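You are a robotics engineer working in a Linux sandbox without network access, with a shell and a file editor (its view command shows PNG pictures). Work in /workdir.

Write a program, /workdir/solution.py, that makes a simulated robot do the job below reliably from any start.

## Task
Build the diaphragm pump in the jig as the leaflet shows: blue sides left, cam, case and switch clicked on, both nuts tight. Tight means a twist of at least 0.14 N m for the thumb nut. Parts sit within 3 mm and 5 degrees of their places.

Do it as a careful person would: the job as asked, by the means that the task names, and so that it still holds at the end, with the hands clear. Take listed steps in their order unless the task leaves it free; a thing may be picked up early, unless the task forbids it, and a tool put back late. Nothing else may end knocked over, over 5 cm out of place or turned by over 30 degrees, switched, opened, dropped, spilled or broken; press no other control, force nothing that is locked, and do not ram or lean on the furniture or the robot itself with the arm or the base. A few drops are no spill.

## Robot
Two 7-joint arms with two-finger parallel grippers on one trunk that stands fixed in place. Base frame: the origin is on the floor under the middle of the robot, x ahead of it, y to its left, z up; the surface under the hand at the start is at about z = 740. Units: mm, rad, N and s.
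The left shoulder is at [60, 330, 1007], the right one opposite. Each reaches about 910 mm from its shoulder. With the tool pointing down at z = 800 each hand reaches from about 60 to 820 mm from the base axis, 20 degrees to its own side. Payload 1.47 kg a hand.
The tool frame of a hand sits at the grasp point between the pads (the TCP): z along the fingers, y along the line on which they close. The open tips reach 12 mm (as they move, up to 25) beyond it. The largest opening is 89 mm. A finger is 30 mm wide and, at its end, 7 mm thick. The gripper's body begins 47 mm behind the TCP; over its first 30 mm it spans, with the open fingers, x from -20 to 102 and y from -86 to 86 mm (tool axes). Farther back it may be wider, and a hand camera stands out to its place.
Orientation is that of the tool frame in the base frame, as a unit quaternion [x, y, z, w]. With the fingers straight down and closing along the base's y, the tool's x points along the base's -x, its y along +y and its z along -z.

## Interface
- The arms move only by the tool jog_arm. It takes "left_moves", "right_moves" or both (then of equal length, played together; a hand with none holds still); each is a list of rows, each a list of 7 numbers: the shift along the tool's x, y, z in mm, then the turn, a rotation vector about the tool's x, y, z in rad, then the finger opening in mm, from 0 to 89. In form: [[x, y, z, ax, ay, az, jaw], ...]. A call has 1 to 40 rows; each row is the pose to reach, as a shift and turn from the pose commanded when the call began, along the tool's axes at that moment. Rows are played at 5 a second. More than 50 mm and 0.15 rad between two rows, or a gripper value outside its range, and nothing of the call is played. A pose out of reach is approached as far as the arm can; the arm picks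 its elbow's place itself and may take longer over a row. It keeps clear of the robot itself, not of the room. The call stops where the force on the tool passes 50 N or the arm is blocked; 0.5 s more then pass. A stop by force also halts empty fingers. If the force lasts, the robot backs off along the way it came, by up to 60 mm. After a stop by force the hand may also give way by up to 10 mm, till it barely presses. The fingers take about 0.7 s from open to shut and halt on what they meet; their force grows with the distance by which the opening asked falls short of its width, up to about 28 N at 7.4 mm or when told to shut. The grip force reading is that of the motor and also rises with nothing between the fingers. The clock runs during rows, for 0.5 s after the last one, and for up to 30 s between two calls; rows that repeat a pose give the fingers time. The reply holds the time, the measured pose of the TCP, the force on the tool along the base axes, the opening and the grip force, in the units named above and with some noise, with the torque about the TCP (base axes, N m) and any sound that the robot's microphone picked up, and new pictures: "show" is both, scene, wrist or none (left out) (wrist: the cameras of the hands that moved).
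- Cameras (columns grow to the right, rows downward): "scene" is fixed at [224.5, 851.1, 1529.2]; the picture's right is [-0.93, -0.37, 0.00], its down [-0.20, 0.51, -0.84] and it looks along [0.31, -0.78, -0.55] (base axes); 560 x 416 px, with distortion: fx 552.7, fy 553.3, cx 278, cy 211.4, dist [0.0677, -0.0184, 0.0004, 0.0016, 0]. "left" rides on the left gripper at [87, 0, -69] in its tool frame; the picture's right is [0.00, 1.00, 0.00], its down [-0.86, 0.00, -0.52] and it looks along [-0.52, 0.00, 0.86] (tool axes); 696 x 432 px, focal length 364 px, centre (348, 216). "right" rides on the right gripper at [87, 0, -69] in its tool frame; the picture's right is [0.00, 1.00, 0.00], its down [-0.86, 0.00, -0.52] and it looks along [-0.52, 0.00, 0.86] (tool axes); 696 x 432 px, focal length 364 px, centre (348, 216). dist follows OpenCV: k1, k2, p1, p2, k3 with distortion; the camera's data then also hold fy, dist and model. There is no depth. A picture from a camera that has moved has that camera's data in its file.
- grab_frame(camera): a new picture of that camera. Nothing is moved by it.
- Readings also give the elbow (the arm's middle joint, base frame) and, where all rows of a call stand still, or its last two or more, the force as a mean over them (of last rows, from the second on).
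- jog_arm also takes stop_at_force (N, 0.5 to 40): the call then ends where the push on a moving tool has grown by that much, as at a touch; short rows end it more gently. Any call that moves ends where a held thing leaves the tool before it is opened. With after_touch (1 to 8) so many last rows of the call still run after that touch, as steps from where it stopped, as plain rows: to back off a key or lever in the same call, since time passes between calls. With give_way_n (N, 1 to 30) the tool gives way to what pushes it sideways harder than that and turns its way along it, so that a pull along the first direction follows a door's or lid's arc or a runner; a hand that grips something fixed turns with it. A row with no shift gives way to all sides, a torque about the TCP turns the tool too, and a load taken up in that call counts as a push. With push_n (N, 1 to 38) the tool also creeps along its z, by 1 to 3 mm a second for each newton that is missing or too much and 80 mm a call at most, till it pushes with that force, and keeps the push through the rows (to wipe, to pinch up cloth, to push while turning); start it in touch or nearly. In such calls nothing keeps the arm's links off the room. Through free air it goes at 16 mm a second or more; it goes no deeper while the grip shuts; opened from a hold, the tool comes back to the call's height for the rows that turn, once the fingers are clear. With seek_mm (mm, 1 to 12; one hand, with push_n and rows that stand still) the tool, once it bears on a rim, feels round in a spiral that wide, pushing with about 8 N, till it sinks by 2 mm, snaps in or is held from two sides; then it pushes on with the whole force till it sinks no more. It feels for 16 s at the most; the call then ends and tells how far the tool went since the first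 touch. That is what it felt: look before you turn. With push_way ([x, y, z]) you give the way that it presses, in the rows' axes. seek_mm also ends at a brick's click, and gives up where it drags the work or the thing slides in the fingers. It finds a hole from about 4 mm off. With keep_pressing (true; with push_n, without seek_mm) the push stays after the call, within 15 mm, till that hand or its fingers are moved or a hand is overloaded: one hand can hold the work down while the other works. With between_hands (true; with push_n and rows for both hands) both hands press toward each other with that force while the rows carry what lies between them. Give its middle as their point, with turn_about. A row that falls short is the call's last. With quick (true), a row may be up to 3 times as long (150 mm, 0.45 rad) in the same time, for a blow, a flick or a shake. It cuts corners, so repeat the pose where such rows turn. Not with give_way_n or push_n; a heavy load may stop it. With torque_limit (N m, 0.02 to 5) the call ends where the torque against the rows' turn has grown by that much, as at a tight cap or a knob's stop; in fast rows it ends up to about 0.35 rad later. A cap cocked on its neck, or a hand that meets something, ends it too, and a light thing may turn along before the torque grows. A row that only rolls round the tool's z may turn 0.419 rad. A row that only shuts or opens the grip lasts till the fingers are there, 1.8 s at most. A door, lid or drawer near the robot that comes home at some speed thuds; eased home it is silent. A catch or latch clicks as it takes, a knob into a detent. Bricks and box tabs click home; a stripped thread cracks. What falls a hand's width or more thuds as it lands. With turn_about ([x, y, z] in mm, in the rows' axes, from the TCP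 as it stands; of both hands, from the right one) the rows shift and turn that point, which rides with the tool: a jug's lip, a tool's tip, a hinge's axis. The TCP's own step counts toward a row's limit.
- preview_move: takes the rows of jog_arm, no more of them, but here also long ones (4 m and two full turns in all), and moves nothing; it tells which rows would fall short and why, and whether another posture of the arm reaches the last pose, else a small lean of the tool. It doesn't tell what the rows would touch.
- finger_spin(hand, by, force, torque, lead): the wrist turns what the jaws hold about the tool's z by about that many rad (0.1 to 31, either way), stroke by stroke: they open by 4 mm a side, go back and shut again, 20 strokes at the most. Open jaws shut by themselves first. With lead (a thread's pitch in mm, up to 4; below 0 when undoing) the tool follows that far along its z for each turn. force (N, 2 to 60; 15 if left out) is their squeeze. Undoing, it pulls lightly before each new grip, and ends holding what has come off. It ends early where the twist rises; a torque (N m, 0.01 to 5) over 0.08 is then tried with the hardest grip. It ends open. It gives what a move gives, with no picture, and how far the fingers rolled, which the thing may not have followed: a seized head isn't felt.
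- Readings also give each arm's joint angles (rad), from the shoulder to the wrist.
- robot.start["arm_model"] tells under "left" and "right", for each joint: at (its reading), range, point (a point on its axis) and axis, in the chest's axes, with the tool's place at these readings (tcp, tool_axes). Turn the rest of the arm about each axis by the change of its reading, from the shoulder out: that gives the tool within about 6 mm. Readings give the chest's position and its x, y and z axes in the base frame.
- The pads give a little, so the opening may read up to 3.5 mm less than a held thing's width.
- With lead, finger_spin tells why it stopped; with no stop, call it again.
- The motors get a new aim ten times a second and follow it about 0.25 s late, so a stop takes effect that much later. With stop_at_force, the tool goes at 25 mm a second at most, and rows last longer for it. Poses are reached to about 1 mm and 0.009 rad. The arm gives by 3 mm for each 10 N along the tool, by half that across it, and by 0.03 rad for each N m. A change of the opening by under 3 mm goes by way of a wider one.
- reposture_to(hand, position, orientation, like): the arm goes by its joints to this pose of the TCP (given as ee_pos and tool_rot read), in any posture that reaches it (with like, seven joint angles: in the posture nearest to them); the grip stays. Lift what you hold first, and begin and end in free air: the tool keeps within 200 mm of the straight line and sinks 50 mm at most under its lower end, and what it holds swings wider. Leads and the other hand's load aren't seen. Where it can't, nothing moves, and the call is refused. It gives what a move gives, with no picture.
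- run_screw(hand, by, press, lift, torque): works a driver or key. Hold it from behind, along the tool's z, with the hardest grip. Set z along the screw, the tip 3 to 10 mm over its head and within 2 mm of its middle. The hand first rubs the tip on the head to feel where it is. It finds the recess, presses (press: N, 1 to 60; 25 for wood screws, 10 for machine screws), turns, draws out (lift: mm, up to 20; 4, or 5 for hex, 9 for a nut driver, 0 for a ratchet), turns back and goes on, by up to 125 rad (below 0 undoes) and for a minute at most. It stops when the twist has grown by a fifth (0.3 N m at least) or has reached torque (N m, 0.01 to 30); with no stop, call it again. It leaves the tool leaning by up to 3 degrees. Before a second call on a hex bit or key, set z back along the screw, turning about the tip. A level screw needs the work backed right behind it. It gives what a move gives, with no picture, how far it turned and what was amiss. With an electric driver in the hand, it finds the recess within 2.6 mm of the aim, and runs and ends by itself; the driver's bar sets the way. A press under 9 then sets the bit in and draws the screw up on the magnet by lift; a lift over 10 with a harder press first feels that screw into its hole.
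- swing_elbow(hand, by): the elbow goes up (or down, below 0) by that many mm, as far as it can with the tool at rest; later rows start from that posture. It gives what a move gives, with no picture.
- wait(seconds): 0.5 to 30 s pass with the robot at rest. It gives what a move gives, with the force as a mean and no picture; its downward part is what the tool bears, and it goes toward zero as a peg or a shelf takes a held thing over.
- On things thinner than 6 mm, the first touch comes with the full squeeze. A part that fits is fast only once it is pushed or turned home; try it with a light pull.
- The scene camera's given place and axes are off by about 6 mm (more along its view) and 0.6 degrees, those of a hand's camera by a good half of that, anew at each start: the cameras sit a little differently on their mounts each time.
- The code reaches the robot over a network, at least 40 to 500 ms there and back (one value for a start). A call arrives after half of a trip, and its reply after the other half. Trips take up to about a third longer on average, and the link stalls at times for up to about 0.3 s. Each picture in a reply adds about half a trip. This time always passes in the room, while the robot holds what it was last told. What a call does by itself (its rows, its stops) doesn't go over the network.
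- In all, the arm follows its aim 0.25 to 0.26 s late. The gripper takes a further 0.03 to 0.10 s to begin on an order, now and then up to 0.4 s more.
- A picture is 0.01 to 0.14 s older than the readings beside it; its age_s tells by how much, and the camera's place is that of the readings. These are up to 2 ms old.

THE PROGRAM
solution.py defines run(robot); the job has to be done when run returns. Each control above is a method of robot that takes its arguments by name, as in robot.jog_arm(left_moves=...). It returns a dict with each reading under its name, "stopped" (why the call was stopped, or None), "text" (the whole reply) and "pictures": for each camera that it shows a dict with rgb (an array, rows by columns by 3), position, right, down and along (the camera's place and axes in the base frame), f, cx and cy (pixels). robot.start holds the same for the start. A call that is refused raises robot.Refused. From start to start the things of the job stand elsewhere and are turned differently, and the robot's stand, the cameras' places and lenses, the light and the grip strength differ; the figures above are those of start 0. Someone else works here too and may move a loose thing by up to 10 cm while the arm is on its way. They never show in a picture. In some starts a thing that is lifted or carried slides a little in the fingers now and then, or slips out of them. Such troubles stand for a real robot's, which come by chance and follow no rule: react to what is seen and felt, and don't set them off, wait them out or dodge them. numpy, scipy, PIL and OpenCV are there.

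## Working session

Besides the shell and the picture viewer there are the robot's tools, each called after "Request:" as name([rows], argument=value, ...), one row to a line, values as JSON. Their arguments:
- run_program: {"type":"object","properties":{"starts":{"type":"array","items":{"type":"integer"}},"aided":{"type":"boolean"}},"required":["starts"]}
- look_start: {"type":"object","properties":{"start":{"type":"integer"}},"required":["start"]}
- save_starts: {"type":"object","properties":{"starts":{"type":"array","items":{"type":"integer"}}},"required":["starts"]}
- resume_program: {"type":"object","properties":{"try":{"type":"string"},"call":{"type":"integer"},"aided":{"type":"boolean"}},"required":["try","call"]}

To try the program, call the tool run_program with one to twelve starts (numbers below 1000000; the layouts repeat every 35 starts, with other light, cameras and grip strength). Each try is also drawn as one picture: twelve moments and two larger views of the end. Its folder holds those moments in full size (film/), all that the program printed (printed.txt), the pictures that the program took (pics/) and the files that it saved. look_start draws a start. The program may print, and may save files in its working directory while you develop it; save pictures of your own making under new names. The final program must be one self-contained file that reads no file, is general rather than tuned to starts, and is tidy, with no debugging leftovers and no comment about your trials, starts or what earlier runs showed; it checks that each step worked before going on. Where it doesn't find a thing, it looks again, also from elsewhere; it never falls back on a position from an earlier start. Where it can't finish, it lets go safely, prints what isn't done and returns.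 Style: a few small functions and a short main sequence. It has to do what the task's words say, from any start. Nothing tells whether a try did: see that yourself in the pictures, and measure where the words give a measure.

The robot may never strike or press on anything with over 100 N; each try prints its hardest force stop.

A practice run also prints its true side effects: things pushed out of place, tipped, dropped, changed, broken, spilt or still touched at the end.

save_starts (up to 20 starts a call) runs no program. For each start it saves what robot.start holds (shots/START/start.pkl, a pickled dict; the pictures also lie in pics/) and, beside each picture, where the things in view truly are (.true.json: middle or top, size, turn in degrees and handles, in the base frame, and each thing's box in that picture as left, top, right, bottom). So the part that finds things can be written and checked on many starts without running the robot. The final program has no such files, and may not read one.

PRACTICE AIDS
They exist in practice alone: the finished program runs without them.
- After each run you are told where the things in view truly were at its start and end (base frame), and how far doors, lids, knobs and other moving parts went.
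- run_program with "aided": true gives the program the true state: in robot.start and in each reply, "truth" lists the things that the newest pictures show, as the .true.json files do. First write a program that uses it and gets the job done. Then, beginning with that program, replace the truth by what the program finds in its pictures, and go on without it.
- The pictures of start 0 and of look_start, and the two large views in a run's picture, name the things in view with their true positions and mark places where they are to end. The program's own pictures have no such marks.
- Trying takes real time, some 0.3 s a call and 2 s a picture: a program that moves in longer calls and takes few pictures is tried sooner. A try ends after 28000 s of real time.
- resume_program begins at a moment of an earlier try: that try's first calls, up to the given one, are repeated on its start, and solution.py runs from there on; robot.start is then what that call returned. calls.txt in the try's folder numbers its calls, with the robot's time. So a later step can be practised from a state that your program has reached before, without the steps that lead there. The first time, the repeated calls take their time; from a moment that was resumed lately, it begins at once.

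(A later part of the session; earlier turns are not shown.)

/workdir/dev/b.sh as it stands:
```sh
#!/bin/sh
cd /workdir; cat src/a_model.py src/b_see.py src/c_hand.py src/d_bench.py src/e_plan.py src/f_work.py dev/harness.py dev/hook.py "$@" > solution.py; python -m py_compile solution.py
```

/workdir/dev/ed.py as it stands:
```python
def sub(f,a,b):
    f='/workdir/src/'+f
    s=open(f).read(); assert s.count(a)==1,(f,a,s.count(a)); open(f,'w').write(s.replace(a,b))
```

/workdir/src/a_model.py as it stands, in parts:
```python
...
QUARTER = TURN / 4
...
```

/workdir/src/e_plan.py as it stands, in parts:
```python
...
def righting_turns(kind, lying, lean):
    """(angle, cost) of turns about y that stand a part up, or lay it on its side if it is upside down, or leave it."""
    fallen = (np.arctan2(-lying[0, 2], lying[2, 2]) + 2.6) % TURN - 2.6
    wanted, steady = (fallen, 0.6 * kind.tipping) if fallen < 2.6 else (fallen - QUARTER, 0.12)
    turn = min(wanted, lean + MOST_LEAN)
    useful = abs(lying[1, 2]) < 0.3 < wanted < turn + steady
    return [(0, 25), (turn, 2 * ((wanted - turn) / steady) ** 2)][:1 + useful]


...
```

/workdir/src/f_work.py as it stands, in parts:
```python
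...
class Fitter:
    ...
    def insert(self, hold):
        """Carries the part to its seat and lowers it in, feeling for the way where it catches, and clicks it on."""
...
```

```bash
cd /workdir && cat src/b_see.py
```

```text
# ---------------------------------------------------------------- seeing

# Each colour as (brightness, red over green, blue over green), in logs, against the green mat.
COLOURS = {
    "mat": [(0, 0, 0), (-0.6, 0.02, 0.02), (0.35, 0.08, 0.05)],
    "light": [(0.65, 0.31, 0.17), (1.0, 0.31, 0.15)],
    "dark": [(-0.15, 0.32, 0.17), (-0.7, 0.3, 0.17)],
    "red": [(0, 1.1, 0.07), (0.4, 0.85, 0.15)],
    "blue": [(0.1, -0.1, 0.65), (0.5, 0.05, 0.5)],
    "orange": [(0.55, 0.74, -0.45)],
    "brass": [(0.2, 0.55, -0.7), (0.7, 0.45, -0.3)],
    "green": [(0.35, -0.18, -0.22)],
}


def disc(radius):
    return cv2.getStructuringElement(cv2.MORPH_ELLIPSE, (2 * radius + 1,) * 2)


def colour_shares(rgb):
    """For each colour, a map of how surely each pixel has it."""
    logs = np.log(cv2.GaussianBlur(rgb.astype(np.float32), (0, 0), 0.6) + 8)
    tone = np.dstack([logs.mean(2), logs[..., 0] - logs[..., 1], logs[..., 2] - logs[..., 1]])
    greenish = (tone[..., 1] < -0.15) & (tone[..., 2] < 0.08)
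    if greenish.any():
        tone -= np.median(tone[greenish], axis=0)
    gaps = np.array([np.min([((tone - np.float32(sample)) ** 2) @ np.float32([0.12, 1, 1]) for sample in samples], 0)
                     for samples in COLOURS.values()])
    shares = np.exp((gaps.min(0) - gaps) / 0.02)
    return dict(zip(COLOURS, np.float16(shares / shares.sum(0))))


class View:
    """A hand camera's picture, with the pose that the tool had."""

    def __init__(self, picture, tool, mount, opening):
        self.rgb = picture["rgb"]
        self.focal, self.centre = picture["f"], np.array([picture["cx"], picture["cy"]]) - 0.5
        self.tool, self.mount = tool, mount
        self.clear = np.ones(self.rgb.shape[:2], np.uint8)
        self.colours = colour_shares(self.rgb)
        self.hide([apply(tool, grid((-16, 16), side * (opening / 2 + np.array([-1, outer])), (-60, tip_reach(opening) - short)))
                   for side in (-1, 1) for outer, short in ((9, -0.5), (30, 38))])

    @property
    def eye(self):
        return (self.tool @ self.mount)[:3, 3]

    def project(self, points, mount=None):
        seen = apply(inv(self.tool @ (self.mount if mount is None else mount)), points)
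        return seen[..., :2] / np.maximum(seen[..., 2:], 1) * self.focal + self.centre

    def hull(self, points):
        return cv2.convexHull(np.int32(self.project(points)))

    def hide(self, bodies):
        """Leaves out the parts of the picture that some bodies cover."""
        self.clear = self.clear.copy()
        for points in bodies:
            cv2.fillConvexPoly(self.clear, self.hull(points), 0)
        self.colours = {colour: share * self.clear for colour, share in self.colours.items()}
        return self

    def sample(self, layer, points):
        """A map's values at points of the room; nought outside the picture."""
        column, row = np.moveaxis(np.rint(self.project(points)).astype(int), -1, 0)
        inside = (row >= 0) & (row < layer.shape[0]) & (column >= 0) & (column < layer.shape[1])
        return np.float32(layer[row * inside, column * inside] * inside)


def laid_out(points, places):
    """The points of a part for each of many places (x, y, yaw)."""
    cos, sin = np.cos(places[:, 2:]), np.sin(places[:, 2:])
    x, y = points[:, 0], points[:, 1]
    return np.stack([places[:, :1] + cos * x - sin * y, places[:, 1:2] + sin * x + cos * y,
                     np.broadcast_to(points[:, 2] + TABLE, (len(places), len(points)))], -1)


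def likeness(view, kind, places):
    """How well the colours fit the part at each place, from 0 to 1."""
    score = np.ones(len(places))
    for colour, points in kind.marks:
        live = score > 0.06
        score[live] *= view.sample(view.colours[colour], laid_out(points, places[live])).mean(1)
    live = score > 0.06
    rim = kind.outline[::2] * (1, 1, 0)
    around = laid_out(rim * (1 + 2.5 / norm(rim, axis=1, keepdims=True)), places[live])
    outward = around[..., :2] - places[live, None, :2]
    around[..., 2] += kind.height * ((outward * (view.eye[:2] - around[..., :2])).sum(-1) < 0)
    score[live] *= view.sample(view.clear - view.colours[kind.marks[-1][0]], around).mean(1) ** 2
    return score * live


def detect(view, kind, places, count=1):
    """The best few (likeness, pose) of a part that stands on the table at one of the places (x, y)."""
    places = np.c_[places, np.zeros(len(places))]
    colour, points = kind.marks[0]
    for probes, least in ((points[:1], 0.05), (points[::3], 0.2), (points, 0.45)):
        places = places[view.sample(view.colours[colour], laid_out(probes, places)).mean(1) > least]
    beyond = ring(kind.radius + 6, kind.height, count=12)
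    places = places[view.sample(view.colours[colour], laid_out(beyond, places)).mean(1) < 0.55]
    yaws = np.arange(0, TURN / kind.symmetry, 0.1) if kind.symmetry else [0.0]
    scores = np.array([likeness(view, kind, places + (0, 0, yaw)) for yaw in yaws])
    places[:, 2], scores = np.take(yaws, scores.argmax(0)), scores.max(0)
    shifts = np.linspace(-2, 2, 7)
    fine = grid(shifts, shifts, np.linspace(-0.1, 0.1, 9) if kind.symmetry else [0])
    found = []
    while len(found) < count and scores.any():
        best = places[scores.argmax()]
        near = likeness(view, kind, best + fine)
        x, y, yaw = np.average(best + fine, 0, (near / near.max()) ** 20)
        found.append((near.max(), pose(x, y, TABLE, yaw)))
        scores[norm(places[:, :2] - best[:2], axis=1) < kind.radius] = 0
    return found


def trace(view, mount, lines, reach):
    """Looks across each expected edge for the real one: its pixels, normals and whether it showed."""
    pixels = view.project(lines[:, 0], mount)
    along = view.project(lines[:, 0] + 0.01 * lines[:, 1], mount) - pixels
    along /= norm(along, axis=1, keepdims=True) + 1e-12
    across = along[:, ::-1] * (1, -1)
    steps = np.arange(-reach - 1, reach + 1.01, 0.25)
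    cuts = [np.float32(pixels[:, None] + across[:, None] * steps[:, None] + along[:, None] * by) for by in (-1, 0, 1)]
    profile = np.mean([cv2.remap(np.float32(view.rgb), cut, None, cv2.INTER_CUBIC) for cut in cuts], 0)
    slope, steps = norm(profile[:, 6:] - profile[:, :-6], axis=2), steps[3:-3]
    peak = (slope * np.exp(-0.5 * (steps / reach) ** 2))[:, 1:-1].argmax(1) + 1
    before, top, after = (slope[np.arange(len(peak)), peak + by] for by in (-1, 0, 1))
    offset = steps[peak] + 0.25 * np.clip(0.5 * (after - before) / np.maximum(2 * top - before - after, 1e-6), -1, 1)
    clear = cv2.remap(view.clear, cuts[1], None, cv2.INTER_NEAREST).all(1)
    showed = (top > 4 + 0.08 * profile.mean((1, 2))) & (top >= np.maximum(before, after))
    return pixels + across * offset[:, None], across, clear & showed, clear


def fit(views, lines, guess, spread, mount_spread=None, reaches=(4, 3, 2, 1.5)):
    """Moves a guessed pose (and the camera's mount, if asked) till the edges lie on the pictures'.

    The spreads tell how far off each of the six coordinates may be. Returns the pose, the mount
    and the share of the unhidden edges that were met.
    """
    scale = np.r_[spread, () if mount_spread is None else mount_spread]

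    def state(values):
        moved = values * scale
        part = guess @ twist(moved[:6])
        mount = views[0].mount if mount_spread is None else views[0].mount @ twist(moved[6:])
        return part, mount

    def misses(values):
        part, mount = state(values)
        points = apply(part, lines[:, 0])
        return np.concatenate([((view.project(points, mount) - pixels) * across).sum(1)[showed]
                               for view, (pixels, across, showed, _) in zip(views, traces)])

    values, units = np.zeros(len(scale)), np.eye(len(scale))
    for reach in np.repeat(reaches, 2):
        part, mount = state(values)
        placed = np.stack([apply(part, lines[:, 0]), lines[:, 1] @ part[:3, :3].T], 1)
        traces = [trace(view, mount, placed, reach) for view in views]
        miss, step = misses(values), 0 * values
        slopes = np.array([misses(values + 0.01 * unit) - miss for unit in units]) / 0.01
        for _ in range(12):
            weighted = slopes / (1 + (4 * (miss + step @ slopes) / reach) ** 2)
            step = -solve(weighted @ slopes.T + units / 4, weighted @ miss + values / 4)
        values = values + step
    met = (np.abs(misses(values)) < 0.8).sum() / max(8, sum(clear.sum() for *_, clear in traces))
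    return (*state(values), met)


def best_fit(views, lines, guess, spread, mount_spread=None, reaches=(4, 3, 2, 1.5)):
    """Like fit, but begun at and around the guess, since a fit may cling to the wrong edges."""
    shifts = np.r_[np.zeros((1, 3)), ring(spread[0], 0, count=6)]
    return max((fit(views, lines, guess @ pose(*shift), spread, mount_spread, reaches) for shift in shifts), key=itemgetter(2))


def doubt(kind, shift, height, tilt):
    """The spread of a part's guessed pose, for fit."""
    return [shift, shift, height, tilt, tilt, 0.05 if kind.symmetry else 1e-6]


def bareness(views, kind, place):
    """How much bare mat the pictures show where a part should be."""
    top = apply(place, ring(0.6 * kind.radius, kind.height))
    return max(view.sample(view.colours["mat"], top).mean() for view in views)


def find(views, kind, places):
    """The pose at which both the colours and the edges show a part standing on the table, or None."""
    best, found = 0.2, None
    for view in views:
        for alike, guess in detect(view, kind, places, 2):
            if alike > max(best, 0.35) and bareness(views, kind, guess) < 0.5:
                place, _, met = fit([view], kind.edges, guess, doubt(kind, 1.5, 0.1, 0.001), reaches=(3, 2, 1.5))
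                if alike * met > best:
                    best, found = alike * met, flat(place)
    return found


def evidence(view, kind, things):
    """For each colour of a part, a map of where it shows with no known thing to explain it; mat counts against."""
    shares = {colour: np.float32(share) for colour, share in view.colours.items()}
    brightness = np.log(view.rgb.max(2) + np.float32(8))
    shares["black"] = np.clip(cv2.morphologyEx(brightness, cv2.MORPH_BLACKHAT, disc(14)) / 0.7, 0, 1) * view.clear
    shares["orange"] = shares["brass"] = shares["orange"] + shares["brass"]
    for other, place in things:
        for colour, *loops in other.bands:
            cv2.fillConvexPoly(shares[colour], view.hull(apply(place, np.concatenate(loops))), 0)
    mat = cv2.dilate(shares["mat"], disc(1))
    main = shares[kind.colour] * (1 - mat)
    return {colour: shares[colour] * (1 - mat) - main / 4 for colour, *_ in kind.bands} | {kind.colour: main - mat}


def cover(views, maps, kind, turns, shifts):
    """For each of many poses: the evidence under the part's surface, and the share of its main colour that shows."""
    colours, points, areas = kind.skin
    points, areas = points @ turns.transpose(0, 2, 1) + shifts[:, None], areas @ turns.transpose(0, 2, 1)
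    gains = dict.fromkeys(maps[0], 0)
    main_area = 0
    for view, layers in zip(views, maps):
        sight = view.eye - shifts
        seen = np.maximum(0, areas @ (sight / norm(sight, axis=1, keepdims=True))[..., None])[..., 0]
        main_area += seen[:, colours == kind.colour].sum(1)
        for colour, layer in layers.items():
            gains[colour] += (seen[:, colours == colour] * view.sample(layer, points[:, colours == colour])).sum(1)
    return sum(gains.values()) / len(views), gains[kind.colour] / main_area


def attitude(views, maps, kind, foot, propped=False):
    """The likeliest pose of a part that lies anyhow at a spot, and the share of its main colour that shows there.

    The part is taken to rest on a level face, unless it may be propped on other things at any height and slant.
    """
    random, sway = np.random.default_rng(0), 0.7 if propped else 0.15

    def climb(turns, middles, schedule):
        for size, brood, count in schedule:
            parents = np.repeat(np.arange(len(turns)), brood)
            wide = size * (np.arange(len(parents)) % brood > 0)[:, None]
            outer, inner = (Rotation.from_rotvec(random.normal(0, wide * axes)) for axes in ((sway, sway, 1), (0, 0, 0.5)))
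            turns, middles = outer * turns[parents] * inner, middles[parents] + random.normal(0, wide * kind.radius * (0.8, 0.8, 0.8))
            axes = turns.as_matrix()
            depths = -(axes[:, 2] @ (kind.points - kind.middle).T).min(1)
            middles[:, 2] = np.maximum(middles[:, 2], TABLE + depths) if propped else foot[2] + depths
            shifts = middles - axes @ kind.middle
            score, share = cover(views, maps, kind, axes, shifts)
            slant = 0 if propped else np.abs(axes[:, 2, 2]) * norm(axes[:, :2, 2], axis=1)
            score -= kind.radius ** 2 * (slant - 0.03 * axes[:, 2, 2])
            keep = score.reshape(-1, brood).argmax(1) + np.arange(0, len(parents), brood)
            keep = keep[np.argsort(-score[keep])[:count]]
            turns, middles = turns[keep], middles[keep]
        return turns, middles, twist([*shifts[keep[0]], *turns[0].as_rotvec()]), share[keep[0]]

    starts = grid(np.arange(24) / 24, (0, 1 / 18, 1 / 4, 1 / 3, 1 / 2), np.arange(4 if kind.symmetry else 1) / 8)
    turns, middles, *_ = climb(Rotation.from_euler("ZYZ", starts * TURN), np.tile(foot + (0, 0, kind.radius / 2), (len(starts), 1)),
                               [(0.3, 4, 160), (0.25, 6, 80), (0.2, 8, 40), (0.15, 10, 20), (0.1, 12, 4)])
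    flips = Rotation.from_euler("YZ", grid((0, 1 / 2), np.arange(4) / 4) * TURN)
    return climb(Rotation.concatenate([turn * flips for turn in turns]), np.repeat(middles, len(flips), 0),
                 [(size, 10, 32) for size in np.geomspace(0.15, 0.02, 9)])[2:]


def slide(before, after, outline):
    """By how many rows a held part has moved between two pictures, and how alike it looks there."""
    mask = np.zeros_like(before.clear)
    cv2.fillConvexPoly(mask, before.hull(outline), 1)
    rows, columns = np.nonzero((cv2.dilate(mask, np.ones((5, 5))) & before.clear)[:-25])
    first, second = (np.tanh(norm(cv2.Sobel(np.log(cv2.GaussianBlur(np.float32(view.rgb), (0, 0), 0.8) + 20), -1, 0, 1), axis=2) / 0.8)
                     for view in (before, after))
    scores = [np.corrcoef(first[rows, columns], second[rows + by, columns])[0, 1] for by in range(-25, 26)]
    return np.argmax(scores) - 25, max(scores)
```

```bash
cd /workdir && cat src/c_hand.py src/d_bench.py
```

```text
# ---------------------------------------------------------------- the hands

WRIST_BACK, WRIST_ASIDE, ARM_REACH = 246.8, 76.0, 645.0
MOST_SLACK = 440.0                              # with more of its length left over the arm folds up
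MOST_ACROSS = 150.0                             # farther over the middle it would meet the other hand at rest
ROLL_RANGE = (0.1, TURN - 1.2)                  # the wrist's free turn, from the arm's heading
ELBOW_OUT = [-1.2, 0.8, 1.5, 2.1, -0.8, 1.1, -2.4]


class Hand:
    """One arm with its gripper and camera."""

    def __init__(self, robot, side, sounds):
        self.robot, self.side, self.sign = robot, side, 1 if side == "left" else -1
        start = robot.start
        self.shoulder = np.add(start["chest position"], start["arm_model"][side]["point"][0])
        self.sounds = sounds                            # what has been heard; both hands add to it
        self.snags = []                                 # poses on the way to which the fingers met something
        self.note(start)
        self.aim, self.opening = self.tool, 89.0
        self.given_mount = inv(self.tool) @ self.camera_of(start["pictures"][side])
        self.mount = self.given_mount

    @staticmethod
    def camera_of(picture):
        camera = pose(*picture["position"])
        camera[:3, :3] = Rotation.from_matrix(np.c_[picture["right"], picture["down"], picture["along"]]).as_matrix()
        return camera

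    def note(self, reply):
        self.reply, self.width = reply, reply[self.side + "_width"]
        self.tool = pose(*reply[self.side + "_ee_pos"])
        self.tool[:3, :3] = Rotation.from_quat(reply[self.side + "_tool_rot"]).as_matrix()
        self.sounds.update(re.findall(r"\w+", str(reply.get("heard"))))

    def heading(self, place):
        return np.arctan2(place[1] - self.shoulder[1], place[0] - self.shoulder[0])

    def roll(self, tool):
        """The wrist's turn for a tool pose; 0 has the camera on the shoulder's side."""
        return (self.sign * (yaw_of(tool) - self.heading(tool[:2, 3])) + 0.6) % TURN - 0.6

    def upright(self, place, roll):
        return pose(*place, self.heading(place) + self.sign * roll) @ FLIP

    def leaned(self, tool, lean, pivot=None):
        """The pose with the fingers leaning away from the shoulder."""
        heading, pivot = self.heading(tool[:2, 3]), tool[:3, 3] if pivot is None else pivot
        return twist([*pivot, lean * np.sin(heading), -lean * np.cos(heading), 0]) @ pose(*-pivot) @ tool

    def slack(self, tool):
        """How much of the arm's length is left over at a pose."""
        to_wrist = apply(inv(tool), self.shoulder) + (0, 0, WRIST_BACK)
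        return ARM_REACH - np.hypot(to_wrist[2], norm(to_wrist[:2]) - WRIST_ASIDE)

    def strain(self, tool):
        """How awkward a pose is for the arm; infinite if it can't be taken."""
        roll, slack, camera_height = self.roll(tool), self.slack(tool), apply(tool, (104, 0, -47))[2]
        if not (ROLL_RANGE[0] < roll < ROLL_RANGE[1] and 4 < slack < MOST_SLACK):
            return np.inf
        if camera_height < TABLE + 15 or -self.sign * tool[1, 3] > MOST_ACROSS:
            return np.inf
        wariness = sum(5 * np.exp(-norm((tool - snag) * (1, 1, 1, 0.05)) ** 2) for snag in self.snags)
        return 0.2 * abs(roll - 1.5) + 20 / slack + 20 / (MOST_SLACK - slack) + 5 * tilt_of(tool) + wariness

    def within_reach(self, tool):
        """The pose, leaned as little as the arm's length allows."""
        for lean in np.arange(0, 0.8, 0.01):
            if self.slack(self.leaned(tool, lean)) > 3:
                break
        return self.leaned(tool, lean)

    def play(self, poses, opening=None, **options):
        """Moves through the poses, a row each; tells why it stopped, or None."""
        self.opening = self.opening if opening is None else float(np.clip(opening, 0, 89))
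        for first in range(0, len(poses), 40):
            part = poses[first:first + 40]
            rows = [[*untwist(inv(self.aim) @ goal).tolist(), self.opening] for goal in part]
            self.note(self.robot.jog_arm(**{self.side + "_moves": rows}, **options))
            error = untwist(inv(part[-1]) @ self.tool)
            lost = self.reply["stopped"] or "push_n" in options or norm(error[:3]) > 4 or norm(error[3:]) > 0.03
            self.aim = self.tool if lost else part[-1] @ twist(0.3 * error)
            if self.reply["stopped"]:
                break
        return self.reply["stopped"]

    def line(self, goal, step=25.0):
        """Poses on the straight way from here to the goal."""
        change = untwist(inv(self.aim) @ goal)
        count = int(max(norm(change[:3]) / step, norm(change[3:]) / 0.1)) + 1
        return [self.aim @ twist(change * (k + 1) / count) for k in range(count)]

    def way(self, goal, height):
        """Poses that rise to the height, cross over with the wrist in its range, and sink to the goal."""
        ends = [self.aim, goal]
        places, rolls = np.array([end[:3, 3] for end in ends]), [self.roll(end) for end in ends]
        tilts = np.array([untwist(end @ inv(self.upright(place, roll)))[3:] for end, place, roll in zip(ends, places, rolls)])
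        height = max(height, *places[:, 2])
        poses = []
        for (z0, z1), (s0, s1) in (((places[0, 2], height), (0, 0)), ((height, height), (0, 1)), ((height, places[1, 2]), (1, 1))):
            rows = max(abs(z1 - z0), (s1 - s0) * max(apart(*ends), 300 * abs(rolls[1] - rolls[0]), 400 * norm(tilts[1] - tilts[0]))) / 28
            for share in (1 - np.cos(np.linspace(0, np.pi, int(rows + 1.9))[1:])) / 2:
                s = s0 + share * (s1 - s0)
                place = np.r_[(places[0] + s * (places[1] - places[0]))[:2], z0 + share * (z1 - z0)]
                tool = self.upright(place, rolls[0] + s * (rolls[1] - rolls[0]))
                tool[:3, :3] = twist([0, 0, 0, *(tilts[0] + s * (tilts[1] - tilts[0]))])[:3, :3] @ tool[:3, :3]
                poses.append(self.within_reach(tool))
        return poses + [goal]

    def travel(self, goal, height=0.0, opening=None):
        poses = self.way(goal, height)
        steps = []
        for before, after in zip([self.aim] + poses, poses):
            change = untwist(inv(before) @ after)
            count = int(max(norm(change[:3]) / 48, norm(change[3:]) / 0.14)) + 1
            steps += [before @ twist(change * (k + 1) / count) for k in range(count)]
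        if self.play(steps + [goal], opening):
            raise Trouble(f"the {self.side} hand was stopped on its way")
        self.settle(goal, 3)

    def settle(self, goal, within=0.5):
        """Corrects what is left between the tool and the goal."""
        for _ in range(4):
            error = untwist(inv(goal) @ self.tool)
            if norm(error[:3]) < within and norm(error[3:]) < 0.02 * within:
                return
            self.aim = self.tool
            self.play(self.line(goal, 10) + [goal])
        if norm(error[:3]) > 5 or norm(error[3:]) > 0.06:
            raise Trouble(f"the {self.side} hand did not get where it was going")

    def lower(self, goal, force):
        """Goes to the goal slowly; tells whether something held it up well before."""
        stopped = self.play(self.line(goal, 4) + [goal], stop_at_force=force)
        return self.tool[2, 3] > goal[2, 3] + (1.5 if stopped else 3)

    def rise(self, by):
        self.play(self.line(self.within_reach(raised(self.aim, by)), 12))

    def set_opening(self, opening):
        self.play([self.aim] * 4, opening)

    def holds(self, width=None):
        """Whether the fingers squeeze something, of this width if one is given."""
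        squeezing = self.reply[self.side + "_grasp_force"] > 10 and self.width > self.opening + 2
        return squeezing and (width is None or abs(self.width - width) < 3 + 0.12 * width)

    def look(self):
        self.note(self.robot.wait(seconds=0.5))
        picture = self.robot.grab_frame(camera=self.side)["pictures"][self.side]
        tool = self.tool.copy()
        tool[:3, :3] = (self.camera_of(picture) @ inv(self.given_mount))[:3, :3]
        return View(picture, tool, self.mount, self.width)

    def facing(self, target, distance, roll, lean=0.0):
        """The pose from which the camera looks at the target."""
        for extra in sorted(np.arange(-0.6, 0.8, 0.02), key=abs):
            tool = self.leaned(self.upright(target, roll), lean + extra)
            tool[:3, 3] += target - apply(tool @ self.mount, (0, 0, distance))
            if 3 < self.slack(tool) < MOST_SLACK - 60:
                break
        return tool

    @property
    def rest(self):
        return pose(380, 390 * self.sign, 960, self.sign * 0.5) @ FLIP

    @property
    def twisted(self):
        """Whether the arm has left the posture with the elbow out."""
        joints = self.reply[self.side + "_joint angles"]
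        return not (0.7 < joints[2] < 2.4 and -2.95 < joints[4] < -0.3 and joints[5] > 0.3)

    def unfold(self):
        """Goes to the resting place with the elbow out, from where the whole table is reached."""
        if self.tool[2, 3] < self.rest[2, 3]:
            self.rise(self.rest[2, 3] - self.tool[2, 3])
        for _ in range(2):
            with suppress(self.robot.Refused):
                self.note(self.robot.reposture_to(hand=self.side, position=self.rest[:3, 3].tolist(), like=ELBOW_OUT,
                                                  orientation=Rotation.from_matrix(self.rest[:3, :3]).as_quat().tolist()))
                self.aim = self.tool
                return
            self.travel(self.rest)


# ---------------------------------------------------------------- the bench

CORNER, SIZE = np.array([220, -520]), (760, 1040)       # the map's first cell and its extent, a cell a millimetre
WORK_AREA = ((-100, 0), (315, 345))                     # from the jig: the middle and half extent of where things may fall
BOLDEST_FIRST = (HOLDER, VALVE_PLATE, HEAD, CASE, MOTOR, WOBBLE, SWITCH, CAM, NUT, BLUE_VALVE, RED_VALVE)


def cells(points):
    """The map's rows and columns for points of the room."""
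    index = np.clip(np.rint(points[..., :2] - CORNER).astype(int), 0, np.subtract(SIZE, 1))
    return index[..., 0], index[..., 1]


@cache
def gripper_points(opening, width):
    """Points on the lower side of gripper and wrist, from the opening down to the width, in the tool's frame."""
    tip, inner, outer = tip_reach(width), width / 2 + 2, opening / 2
    paired = [((-15, inner, tip - 40), (15, outer + 8.5, tip)), ((-12, inner, tip - 60), (12, outer + 18, tip - 38)),
              ((-20, 0, -47), (20, outer + 42, -47)), ((20, 0, -47), (104, 24, -47)), ((-42, 0, -77), (42, 55, -77)),
              ((-55, 0, -200), (-55, 50, -100)), ((-100, 0, -290), (-100, 110, -235))]
    points = np.concatenate([grid(*(np.linspace(a, b, int(np.ceil((b - a) / 5)) + 1) for a, b in zip(*box))) for box in paired])
    return np.r_[points, points * (1, -1, 1), ring(48, -78, count=60), ring(58, -78, count=72)]


class Bench:
    """What is known of the table: the jig, the pump so far, the loose parts and what is in the way."""

    def __init__(self):
        self.jig = self.pump = None                     # the pump has a little play in the jig
        self.built, self.loose = [], {step: None for step in STEPS}
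        self.standing = set()                           # the loose parts that are known to stand upright
        self.dead_ends = []                             # the step and pose of each find that could not be taken
        self.mat, self.slopes = np.zeros(SIZE, bool), np.zeros(SIZE, np.float32)

    def things(self, without=None):
        """(kind, pose) of all that stands on the table."""
        loose = [(step.kind, place) for step, place in self.loose.items() if step is not without and place is not None]
        return [(JIG, self.jig), *((step.kind, self.pump @ step.seat) for step in self.built), *loose]

    def chart(self, views):
        """Maps the bare mat. Wide things beside it, like the leaflet, are taken to rise steeply from their rims."""
        ground = grid(*(first + np.arange(0, size, 2) + 0.5 for first, size in zip(CORNER, SIZE)), [TABLE])
        seen = np.max([view.sample(view.colours["mat"], ground) for view in views], 0).reshape(SIZE[0] // 2, -1) > 0.6
        _, labels, sizes, _ = cv2.connectedComponentsWithStats(cv2.morphologyEx(np.uint8(seen), cv2.MORPH_OPEN, disc(1)))
        other = np.uint8(labels != 1 + sizes[1:, cv2.CC_STAT_AREA].argmax())
        wide = other & cv2.dilate(cv2.morphologyEx(other, cv2.MORPH_OPEN, disc(25)), disc(11))
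        wide, other = (cv2.resize(mask, SIZE[::-1], interpolation=cv2.INTER_NEAREST) for mask in (wide, other))
        self.mat = other == 0
        self.slopes = (10 + 1.7 * cv2.distanceTransform(wide, cv2.DIST_L2, 5)) * wide

    def heights(self, things):
        """The map of how high things stand over the table."""
        heights, bands = np.zeros(SIZE, np.float32), []
        for kind, place in things:
            bands += [apply(place, np.r_[one, other]) for _, one, other in kind.bands]
        for band in sorted(bands, key=lambda band: band[:, 2].max()):
            cv2.fillConvexPoly(heights, cv2.convexHull(np.int32(np.c_[cells(band)[::-1]])), band[:, 2].max() - TABLE)
        return np.maximum(heights, self.slopes)

    def gauge(self, without):
        """A function that tells how many millimetres, up to eight, some points keep from the other things."""
        heights, layers = self.heights(self.things(without)), []
        heights[heights == 0] = -100
        for margin in range(1, 9):
            heights = cv2.dilate(heights, disc(1) if margin % 2 else np.ones((3, 3)))
            layers.append(TABLE + heights + margin)
        layers = np.dstack(layers)
        return lambda points: (points[:, 2:] > layers[cells(points)]).all(0).sum()

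    def free_spots(self, step):
        """Places of bare mat between the jig and the robot, the roomiest first."""
        free = self.mat & (self.heights(self.things(step)) == 0)
        room = cv2.distanceTransform(np.uint8(free), cv2.DIST_L2, 5) - step.kind.radius
        places = self.jig[:2, 3] + grid(np.arange(-280, -40, 20), np.arange(-260, 180, 20))
        places = places[room[cells(places)] > 20]
        worth = np.minimum(room[cells(places)], 60) - 0.1 * norm(places - self.jig[:2, 3] + (180, 60), axis=1)
        return [pose(x, y, TABLE) for x, y in places[np.argsort(-worth)]]

    def top_between(self, start, goal):
        """The height of the tallest thing near the straight way between two poses."""
        way = np.linspace(start[:2, 3], goal[:2, 3], 30)
        near = [(kind, place) for kind, place in self.things()
                if norm(way - place[:2, 3], axis=1).min() < kind.radius + 110]
        return max([TABLE + 30] + [apply(place, kind.points)[:, 2].max() for kind, place in near])

    def places(self, kind, things, around=None, radius=None):
        """The spots of the table at which a part could stand."""
        places = grid(*(first + np.arange(0, size, 3 if kind.symmetry else 1.5) for first, size in zip(CORNER, SIZE)))
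        if around is not None:
            places = places[norm(places - around[:2, 3], axis=1) < radius]
        taken = cv2.dilate(np.uint8(self.heights(things) > 0), disc(min(10, int(kind.radius - 2))))
        return places[taken[cells(places)] == 0]

    def masked(self, views):
        """The pictures without the pump, whose parts look like loose ones."""
        pump = [apply(place, kind.points * (1.05, 1.05, 1)) for kind, place in self.things()[1:1 + len(self.built)]]
        return [copy(view).hide(pump) for view in views] if pump else views

    def put(self, step, place, standing=False):
        """Notes where a loose part is; None if that is not known."""
        self.loose[step] = place
        self.standing = self.standing | {step} if standing else self.standing - {step}

    def update(self, views):
        """Forgets the places at which the pictures show bare mat, and looks for the parts that have none."""
        views = self.masked(views)
        for step, place in self.loose.items():
            if place is not None and bareness(views, step.kind, place) > 0.75:
                self.put(step, None)
        for step in sorted(self.loose, key=lambda step: BOLDEST_FIRST.index(step.kind)):
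            if self.loose[step] is None:
                self.loose[step] = self.find(step, views)

    def find(self, step, views, around=None, radius=None):
        """The pose of a loose part that stands in the pictures, or None."""
        return find(views, step.kind, self.places(step.kind, self.things(step), around, radius))

    def blots(self, step, views, around=None, radius=None):
        """The few spots, on the table or on top of things, that show most of a part's colour with nothing to explain it."""
        kind, things = step.kind, self.things(step)
        feet = grid(*(first + np.arange(0, size, 2) for first, size in zip(CORNER, SIZE))).reshape(SIZE[0] // 2, -1, 2)
        feet = np.dstack([feet, TABLE + cv2.erode(self.heights(things), disc(3))[::2, ::2]])
        middles = feet + (0, 0, (kind.radius + kind.height) / 3)
        shown, sights = 0, 0.5
        for view in views:
            behind = view.eye + (middles - view.eye) * (view.eye[2] - TABLE) / np.maximum(view.eye[2] - middles[..., 2:], 1)
            sight = view.sample(view.clear, middles) * (self.slopes[cells(behind)] == 0)
            shown += sight * view.sample(evidence(view, kind, things)[kind.colour].clip(0), middles)
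            sights += sight
        shown *= (self.slopes[::2, ::2] == 0) / sights
        score = cv2.GaussianBlur(shown, (0, 0), kind.radius / 4) - cv2.GaussianBlur(shown, (0, 0), kind.radius)
        score *= (np.abs(feet[..., :2] - self.jig[:2, 3] - WORK_AREA[0]) < WORK_AREA[1]).all(2)
        if around is not None:
            score *= norm(feet[..., :2] - around[:2, 3], axis=2) < radius
        for other, place in self.dead_ends:
            score[norm(feet[..., :2] - place[:2, 3], axis=2) < kind.radius + 20] *= 0.5 if other is step else 1
        found = []
        while len(found) < 3 and score.max() > 0.08:
            foot = feet[np.unravel_index(score.argmax(), score.shape)]
            trace_("blot", foot, score.max())
            found.append(pose(*foot))
            score *= norm(feet[..., :2] - foot[:2], axis=2) > kind.radius + 20
        return found

    def crowded(self, step, place):
        """Whether other things stand near enough to prop or hide a part at this place."""
        return any(apart(place, other) < kind.radius + step.kind.radius + 5 for kind, other in self.things(step))

    def in_seat(self, step, place):
        off = untwist(inv(self.jig @ step.seat) @ place)
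        return norm(off[:2]) < 2.8 and -3.5 < off[2] < step.proud + 0.7 and norm(off[3:]) < 0.08

    def seated(self, step, views):
        """The pose at which the pictures show a part in its seat, or None."""
        kind = step.kind
        seen, _, met = best_fit(views, kind.edges, self.pump @ step.seat, doubt(kind, 1.5, 1.5, 0.02), reaches=(8, 6, 4, 3, 2, 1.5))
        trace_("inspect", untwist(inv(self.jig @ step.seat) @ seen) * (1, 1, 1, 1e2, 1e2, 1e2), met)
        return seen if met > (0.28 if kind.symmetry else 0.42) and self.in_seat(step, seen) else None

    def fallen(self, step, views, guess):
        """The pose of a part that lies anyhow near a spot, and whether the pictures bear it out."""
        kind, blots = step.kind, self.blots(step, views, guess, 50)
        if not blots:
            return None, False
        propped = kind.radius > 15 and self.crowded(step, blots[0])
        place, share = attitude(views, [evidence(view, kind, self.things(step)) for view in views], kind, blots[0][:3, 3], propped)
        trace_("study fallen", place[:3, 3], place[:3, 2], share, propped)
        if propped and place[2, 2] > 0.3:
            exact, _, met = best_fit(views, kind.edges, place, doubt(kind, 3, 3, 0.1), reaches=(12, 8, 6, 4, 3, 2, 1.5))
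            trace_("study exact", exact[:3, 3], exact[:3, 2], met)
            if met > 0.5:
                return exact, True
        return place, share > 0 and self.slopes[cells(apply(place, kind.middle))] == 0

    def study(self, step, views, guess):
        """The pose of a part near a spot that the pictures show from all sides, or None; and whether it stands on the table."""
        kind, masked = step.kind, self.masked(views)
        seated = self.seated(step, views) if apart(guess, self.jig) < JIG.radius else None
        if seated is not None:
            return seated, False
        upright, met = self.find(step, masked, guess, 110), 0
        if upright is not None:
            upright, _, met = best_fit(masked, kind.edges, upright, doubt(kind, 1.5, 0.1, 0.001), reaches=(3, 2, 1.5))
            trace_("study upright", untwist(upright), met)
        place, likely = self.fallen(step, views, guess) if met < 0.42 else (None, False)
        level = place is not None and place[2, 2] > 0.99
        if (met > 0.3 and not likely) or (met > 0 and level and norm((place - upright)[:3, 3]) < 3):
            return flat(upright), True
        if kind is HOLDER and level and upright is None and not self.crowded(step, place):
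            place = place @ kind.over                   # what looked like its diaphragm is the hollow underneath
        return place if likely else None, False
```

```bash
cd /workdir && cat dev/harness.py dev/hook.py dev/x_slip.py dev/x_flip.py dev/x_seat.py dev/ed.py dev/ends.py dev/mis.sh; ls
```

```text
# ---- dev harness
import pickle, io, base64, zlib, time, traceback
np.set_printoptions(precision=2, suppress=True, linewidth=190)
LOG = open('log.txt', 'w')
def log(*a):
    LOG.write(" ".join(map(str, a)) + "\n"); LOG.flush()
class Proxy:
    def __init__(self, robot, n=0):
        self._r, self.n, self.start, self.Refused, self.last, self.truth = robot, n, robot.start, robot.Refused, robot.start, {}
        self.told = set()
    def __getattr__(self, name):
        f = getattr(self._r, name)
        def call(**kw):
            self.n += 1
            r = f(**kw)
            if 'left_ee_pos' in r: self.last = r
            if name == 'grab_frame' and r.get('truth'):
                self.truth = r['truth']
                for t in (self.truth['things'] if isinstance(self.truth, dict) else self.truth)[:12]:
                    key = (t['name'], round(t['centre'][0] / 10), round(t['centre'][1] / 10))
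                    if abs(t.get('tilt', 0)) > 8 and key not in self.told and t['name'] in NAMES:
                        self.told.add(key); log('   TRUTH', {k: v for k, v in t.items() if k != 'box'})
            side = kw.get('hand') or ('left' if 'left_moves' in kw else 'right' if 'right_moves' in kw else None)
            opts = {k: v for k, v in kw.items() if not k.endswith('_moves') and k != 'hand'}
            if side and name not in ('preview_move', 'reposture_to') and (opts or r.get('stopped') or r.get('heard') or VERBOSE):
                extra = [l for l in r['text'].split('\n') if not l.startswith(('left_', 'right_', 'time_s', 'chest', 'left joints', 'right joints'))]
                extra = [l.replace('; the commanded pose is now the measured one', '') for l in extra]
                log(f'   #{self.n} t{r["time_s"]:.0f} {name} {side} {opts} pos', np.array(r[side + '_ee_pos']), 'F', np.array(r[side + '_force']), 'T', np.array(r[side + '_wrist_torque']), 'w', r[side + '_width'], 'g', r[side + '_grasp_force'], '|', ' '.join(extra)[:400])
            return r
        return call
VERBOSE = False
NAMES = ('large motor','wobble plate','diaphragm holder','valve plate','blue inlet valve','red outlet valve','pump head','brass cam','crank case','thumb nut','pressure switch')
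_robot = [None]
def save(name, obj):
    named = {id(v): k for k, v in globals().items() if isinstance(v, Kind) or (isinstance(v, type) and v.__module__ == Kind.__module__)}
    named.update({id(st): f'STEPS[{i}]' for i, st in enumerate(STEPS)})
    class P(pickle.Pickler):
        def persistent_id(self, o):
            return 'robot' if o is _robot[0] else named.get(id(o))
        def reducer_override(self, o):
            if id(type(o)) in named and not isinstance(o, (Kind, Proxy, Step)):
                return type(o).__new__ if False else object.__new__, (type(o),), {k: v for k, v in o.__dict__.items() if k not in ('colours',) or True}
            return NotImplemented
    b = io.BytesIO(); P(b).dump((_robot[0].n, _n[0], obj))
    open(f'st_{name}_{_robot[0].n}.pkl', 'wb').write(zlib.compress(b.getvalue(), 1))
    log(f'== saved {name} at call {_robot[0].n}')
def restore(path):
    class U(pickle.Unpickler):
        def persistent_load(self, k):
            return _robot[0] if k == 'robot' else eval(k, globals())
    _robot[0].n, _n[0], obj = U(io.BytesIO(zlib.decompress(open(path, 'rb').read()))).load()
    return obj
_n = [0]
_look = Hand.look
def _logged_look(self, *a, **k):
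    v = _look(self, *a, **k); _n[0] += 1
    pickle.dump(dict(side=self.side, pic=dict(rgb=v.rgb.astype('u1'), f=v.focal, cx=v.centre[0] + .5, cy=v.centre[1] + .5), tool=v.tool, mount=v.mount, opening=self.width, truth=_robot[0].truth), open(f'v{_n[0]:03d}.pkl', 'wb'))
    log(f'   view {_n[0]} {self.side} call {_robot[0].n}')
    return v
Hand.look = _logged_look
def wrap(robot):
    _robot[0] = Proxy(robot)
    return _robot[0]

_travel = Hand.travel
_joints = []
def _logged_travel(self, goal, *a, **k):
    j0 = self.reply[self.side + '_joint angles']
    try:
        _travel(self, goal, *a, **k)
        _joints.append(self.reply[self.side + '_joint angles'])
        if self.twisted: log('TWISTED', self.side, _joints[-1], goal[:3, 3], round(self.roll(goal), 2), round(tilt_of(goal), 2))
    except Trouble:
        log('TRAVEL FAILED', self.side, 'goal', goal[:3, 3], 'roll', self.roll(goal), 'tilt', tilt_of(goal), 'at', self.tool[:3, 3], self.roll(self.tool), tilt_of(self.tool), 'joints', j0, '->', self.reply[self.side + '_joint angles'], self.reply[self.side + '_elbow'], '|', ' '.join(l for l in self.reply['text'].split('\n') if not l.startswith(('left_', 'right_', 'time_s', 'chest'))))
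        raise
Hand.travel = _logged_travel

def resume(path, hands=lambda S: S.hands):
    S = restore(path)
    r = _robot[0].wait(seconds=0.5)
    for h in hands(S):
        h.note(r); log('resync', h.side, untwist(inv(h.aim) @ h.tool)); h.aim = h.tool
    return S

def trace_(*a):
    log(f'[{_robot[0].n}]', *[round(float(x), 2) if isinstance(x, (float, np.floating)) else x for x in a])
_print = print
def print(*a, **k):
    log('PRINT', *a); _print(*a, **k)
_fit_on = Fitter.fit_on
def _saved_fit_on(self, step):
    save(f'step{STEPS.index(step)}', self)
    t = time.process_time()
    _fit_on(self, step)
    log(f'== done {step.kind.name}, cpu {time.process_time() - t:.0f}')
Fitter.fit_on = _saved_fit_on
_run = run
def run(robot):
    try:
        _run(wrap(robot))
    except Exception:
        log(traceback.format_exc()); raise
    if _joints: log('JOINTS', np.min(_joints, 0), np.max(_joints, 0))

# ---- dev only: let go of parts on the way, to exercise the recovery
_drop, _dropped, _rng = [None], set(), []
_play = Hand.play
def _play2(self, poses, opening=None, **o):
    if _drop[0] is None or len(poses) < 6 or o or not self.holds(): return _play(self, poses, opening, **o)
    k = int(_drop[0] * (len(poses) - 3)) + 2; _drop[0] = None
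    first = max(0, k - 36)
    if first and _play(self, poses[:first]): return self.reply['stopped']
    part = poses[first:k + 2]
    rows = [[*untwist(inv(self.aim) @ g).tolist(), self.opening if i < len(part) - 2 else min(89, self.width + 5)] for i, g in enumerate(part)]
    self.note(self.robot.jog_arm(**{self.side + '_moves': rows})); self.aim = self.tool
    log('FORCED DROP at', self.tool[:3, 3], 'row', k, 'of', len(poses))
    _play(self, [self.aim] * 4)
    return 'forced drop'
Hand.play = _play2
_insert = Fitter.insert
def _insert2(self, hold):
    if not _rng: _rng.append(np.random.default_rng(int(abs(hold.hand.robot.start['left_ee_pos'][0] * 10))))
    if hold.step not in _dropped:
        _dropped.add(hold.step)
        if _rng[0].random() < 0.36: _drop[0] = _rng[0].uniform(0.35, 0.95)
    try: _insert(self, hold)
    finally: _drop[0] = None
Fitter.insert = _insert2

# ---- dev only: turn plates upside down first, to exercise the recovery
_fit_on3 = Fitter.fit_on
_rng3 = []
def _fit_on4(self, step):
    if not _rng3: _rng3.append(np.random.default_rng(1 + int(abs(self.hands[0].robot.start['left_ee_pos'][0] * 10))))
    if step.kind in (HOLDER, VALVE_PLATE, HEAD) and step in self.bench.standing and _rng3[0].random() < 0.3:
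        try:
            self.bench.put(step, self.bench.loose[step] @ step.kind.over)
            for k in range(2):
                hold = plan_righting(self.hands, self.bench, step)
                if hold is None: break
                self.take(hold); self.set_down(hold, hold.goal)
                if k == 0:
                    self.search(step)
                    if self.bench.loose[step][:3, 2] @ hold.goal[:3, 2] < 0: self.bench.put(step, self.bench.loose[step] @ step.kind.over)
        except Trouble as t: log('flip trouble', t)
        self.bench.put(step, None)
        log('FORCED FLIP done')
    _fit_on3(self, step)
Fitter.fit_on = _fit_on4

# ---- dev only: let go of parts over or in their seats, to exercise the recovery
_dropped, _rng = set(), []
_insert = Fitter.insert
def _insert2(self, hold):
    if not _rng: _rng.append(np.random.default_rng(int(abs(hold.hand.robot.start['left_ee_pos'][0] * 10))))
    if hold.step not in _dropped:
        _dropped.add(hold.step)
        if _rng[0].random() < 0.6:
            hand, step = hold.hand, hold.step; seat = self.bench.pump @ step.seat
            self.go(hand, raised(seat, step.entry + 5) @ hold.tool, load=hold.tool[2, 3])
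            h = _rng[0].uniform(0.3, 1) * (step.entry + 5)
            hand.settle(raised(seat, step.entry + 4) @ hold.tool); hand.lower(raised(seat, h) @ hold.tool, 3)
            log('FORCED DROP over seat', h, (hand.tool @ inv(hold.tool))[2, 3] - seat[2, 3])
            hand.set_opening(hold.width + 6); hand.rise(75); hand.set_opening(hold.width - 12)
            raise Trouble('forced')
    _insert(self, hold)
Fitter.insert = _insert2
def sub(f,a,b):
    f='/workdir/src/'+f
    s=open(f).read(); assert s.count(a)==1,(f,a,s.count(a)); open(f,'w').write(s.replace(a,b))
import sys,glob,pickle,cv2,numpy as np
sys.path.insert(0,'/workdir/dev')
from mont import mont
ims=[]
for d in sorted(glob.glob(f'/workdir/runs/{sys.argv[1]}_*')):
    f=sorted(glob.glob(d+'/v*.pkl'))
    if f: im=pickle.load(open(f[-1],'rb'))['pic']['rgb'][...,::-1]
    else: im=cv2.imread(sorted(glob.glob(d+'/pics/*.png'))[-1])
    im=np.ascontiguousarray(im[40:400,168:528]); cv2.putText(im,d.split('start')[1],(5,22),0,.7,(0,255,255),2); ims.append(im)
mont(ims,'/tmp/m.png',4,1.0)
#!/bin/sh
# mis.sh RUN_startS from to : the log between two steps, short
awk "/saved step$2 /{f=1} /saved step$3 /{f=0} f" /workdir/runs/$1/log.txt | sed 's/stops so far: [0-9]*, the hardest at [0-9]* N//; s/; the commanded pose.*//; s/joints \[.*joints allow a turn about the tool.s z of: [^]]*]//' | grep -v -E "^   view|stop_at_force.: 6\} pos.*\| *$|\] gap|\] pump" | cut -c1-${4:-190}
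__pycache__
dev
pics
runs
shots
solution.py
src
start0
view
```

```bash
cd /workdir && cp -r src /tmp/src_036 && python - <<'E'
import sys; sys.path.insert(0,'dev')
from ed import sub
sub('e_plan.py',"(fallen - QUARTER, 0.12)","(fallen - QUARTER, 0.12 if kind.symmetry else 0.25)")
sub('d_bench.py',"            if met > 0.5:\n","            if met > (0.35 if kind.symmetry else 0.5):\n")
E
cat dev/rs.py; for s in 47 53 55 62; do echo == $s; ls runs/036_start$s | grep st_ | tr '\n' ' '; grep -E "PRINT|study|TRUTH" runs/036_start$s/log.txt | tail -12 | cut -c1-220; done
```

```text
import os,sys,glob,json
os.chdir('/tmp')
exec(''.join(open(f).read() for f in sorted(glob.glob('/workdir/src/*.py'))+['/workdir/dev/harness.py']))
def trace_(*a): print(*[round(float(x), 2) if isinstance(x, (float, np.floating)) else x for x in a])
class R_: start={};Refused=Exception
wrap(R_())
os.chdir('/workdir');sys.path.insert(0,'dev')
_t=open('dev/lib.py').read();exec(_t[_t.index('from mont'):])
def state(run,name): return restore(glob.glob(f'runs/{run}/st_{name}_*.pkl')[0])
def vw(run,k,F=None):
    v=load(f'runs/{run}/v{k:03d}.pkl')
    if F: v.mount=[h for h in F.hands if h.side==v.side][0].mount
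    return v
def chartpic(B):
    H=B.heights(B.things());return np.ascontiguousarray(np.dstack([np.clip(H*3,0,255),B.mat*90,np.clip(H,0,255)+(H>0)*60]).clip(0,255).astype('u1')[::-1,::-1])
def upto(run,call,n=4):
    import re as _re
    return [int(m[1]) for m in _re.finditer(r'view (\d+) \w+ call (\d+)',open(f'runs/{run}/log.txt').read()) if int(m[2])<=call][-n:]
== 47
st_step0_87.pkl st_step1_198.pkl st_step2_284.pkl    TRUTH {'name': 'crank case', 'centre': [633.0, 50.0, 761.0], 'size': [52.0, 52.0, 71.0], 'yaw': 81.0, 'tilt': 123, 'foot_top_z': [711.0, 811.0]}
[312] study fallen [655.23  29.67 780.08] [-0.66  0.55 -0.52] 0.56 True
[340] study fallen [655.59  29.59 780.6 ] [-0.65  0.53 -0.54] 0.59 True
PRINT Mishap: there is no room to take hold of the crank case.
[358] study fallen [642.92  41.37 768.35] [ 0.65 -0.52  0.55] 0.64 True
[358] study exact [642.74  41.78 768.56] [ 0.66 -0.52  0.55] 0.44
[384] study fallen [655.44  30.05 779.63] [-0.67  0.54 -0.51] 0.58 True
PRINT Mishap: there is no room to take hold of the crank case.
[402] study fallen [642.14  40.9  768.5 ] [ 0.67 -0.5   0.54] 0.64 True
[402] study exact [642.78  41.79 768.65] [ 0.66 -0.52  0.55] 0.42
PRINT Mishap: there is no room to take hold of the crank case.
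PRINT Not done: the crank case was not found; not fitted: crank case, wobble plate, diaphragm holder, valve plate, blue inlet valve, red outlet valve, pump head, thumb nut, thumb nut, pressure switch.
== 53
st_step0_84.pkl st_step1_197.pkl st_step2_223.pkl st_step3_249.pkl PRINT Mishap: there is no room to take hold of the wobble plate.
[342] study fallen [ 584.15 -104.04  764.02] [-0.76 -0.65  0.06] -0.14 True
[360] study fallen [597.5  -57.96 761.54] [-0.53  0.79 -0.3 ] 0.13 True
PRINT Mishap: there is no room to take hold of the wobble plate.
[404] study fallen [575.81 -75.42 769.85] [-0.8  -0.6  -0.02] -0.13 True
[417] study fallen [ 620.13 -103.33  761.79] [ 0.31 -0.95  0.04] 0.08 True
[444] study fallen [ 609.32 -112.45  763.9 ] [ 0.62 -0.06 -0.78] 0.09 True
[470] study fallen [ 622.19 -103.39  761.37] [ 0.32 -0.94  0.09] 0.06 True
PRINT Mishap: there is no room to take hold of the wobble plate.
[488] study fallen [589.41 -52.34 761.07] [-0.36  0.92 -0.18] 0.08 True
PRINT Mishap: there is no room to take hold of the wobble plate.
PRINT Not done: the wobble plate was not found; not fitted: wobble plate, diaphragm holder, valve plate, blue inlet valve, red outlet valve, pump head, thumb nut, thumb nut, pressure switch.
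== 55
st_step0_84.pkl st_step1_110.pkl st_step2_151.pkl st_step3_176.pkl PRINT Mishap: there is no room to take hold of the wobble plate.
[585] study upright [551.28 317.45 740.    -0.     0.     0.  ] 0.38
PRINT Mishap: there is no room to take hold of the wobble plate.
[603] study upright [551.19 317.31 740.     0.     0.    -0.  ] 0.4
PRINT Mishap: there is no room to take hold of the wobble plate.
[685] study upright [551.08 317.27 740.    -0.     0.     0.  ] 0.41
PRINT Mishap: there is no room to take hold of the wobble plate.
[703] study upright [551.47 317.27 739.99   0.    -0.     0.  ] 0.38
PRINT Mishap: there is no room to take hold of the wobble plate.
[721] study upright [551.16 317.2  740.08  -0.    -0.     0.  ] 0.39
PRINT Mishap: there is no room to take hold of the wobble plate.
PRINT Not done: the wobble plate could not be fitted; not fitted: wobble plate, diaphragm holder, valve plate, blue inlet valve, red outlet valve, pump head, thumb nut, thumb nut, pressure switch.
== 62
st_step0_89.pkl PRINT Mishap: there is no room to take hold of the motor.
[811] study fallen [ 786.86 -349.16  741.56] [0.05 0.07 1.  ] 0.32 False
PRINT Mishap: there is no room to take hold of the motor.
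[907] study fallen [ 786.88 -358.82  741.3 ] [0.05 0.07 1.  ] 0.33 False
PRINT Mishap: there is no room to take hold of the motor.
[1004] study fallen [ 791.1  -351.16  741.72] [0.04 0.09 1.  ] 0.36 False
PRINT Mishap: there is no room to take hold of the motor.
[1113] study fallen [ 765.26 -337.78  757.34] [ 0.99 -0.16 -0.03] 0.38 False
PRINT Mishap: the fingers missed the motor.
[1228] study fallen [ 785.42 -357.79  741.44] [0.06 0.07 1.  ] 0.34 False
PRINT Mishap: there is no room to take hold of the motor.
PRINT Not done: the motor was not found; not fitted: motor, cam, crank case, wobble plate, diaphragm holder, valve plate, blue inlet valve, red outlet valve, pump head, thumb nut, thumb nut, pressure switch.
```

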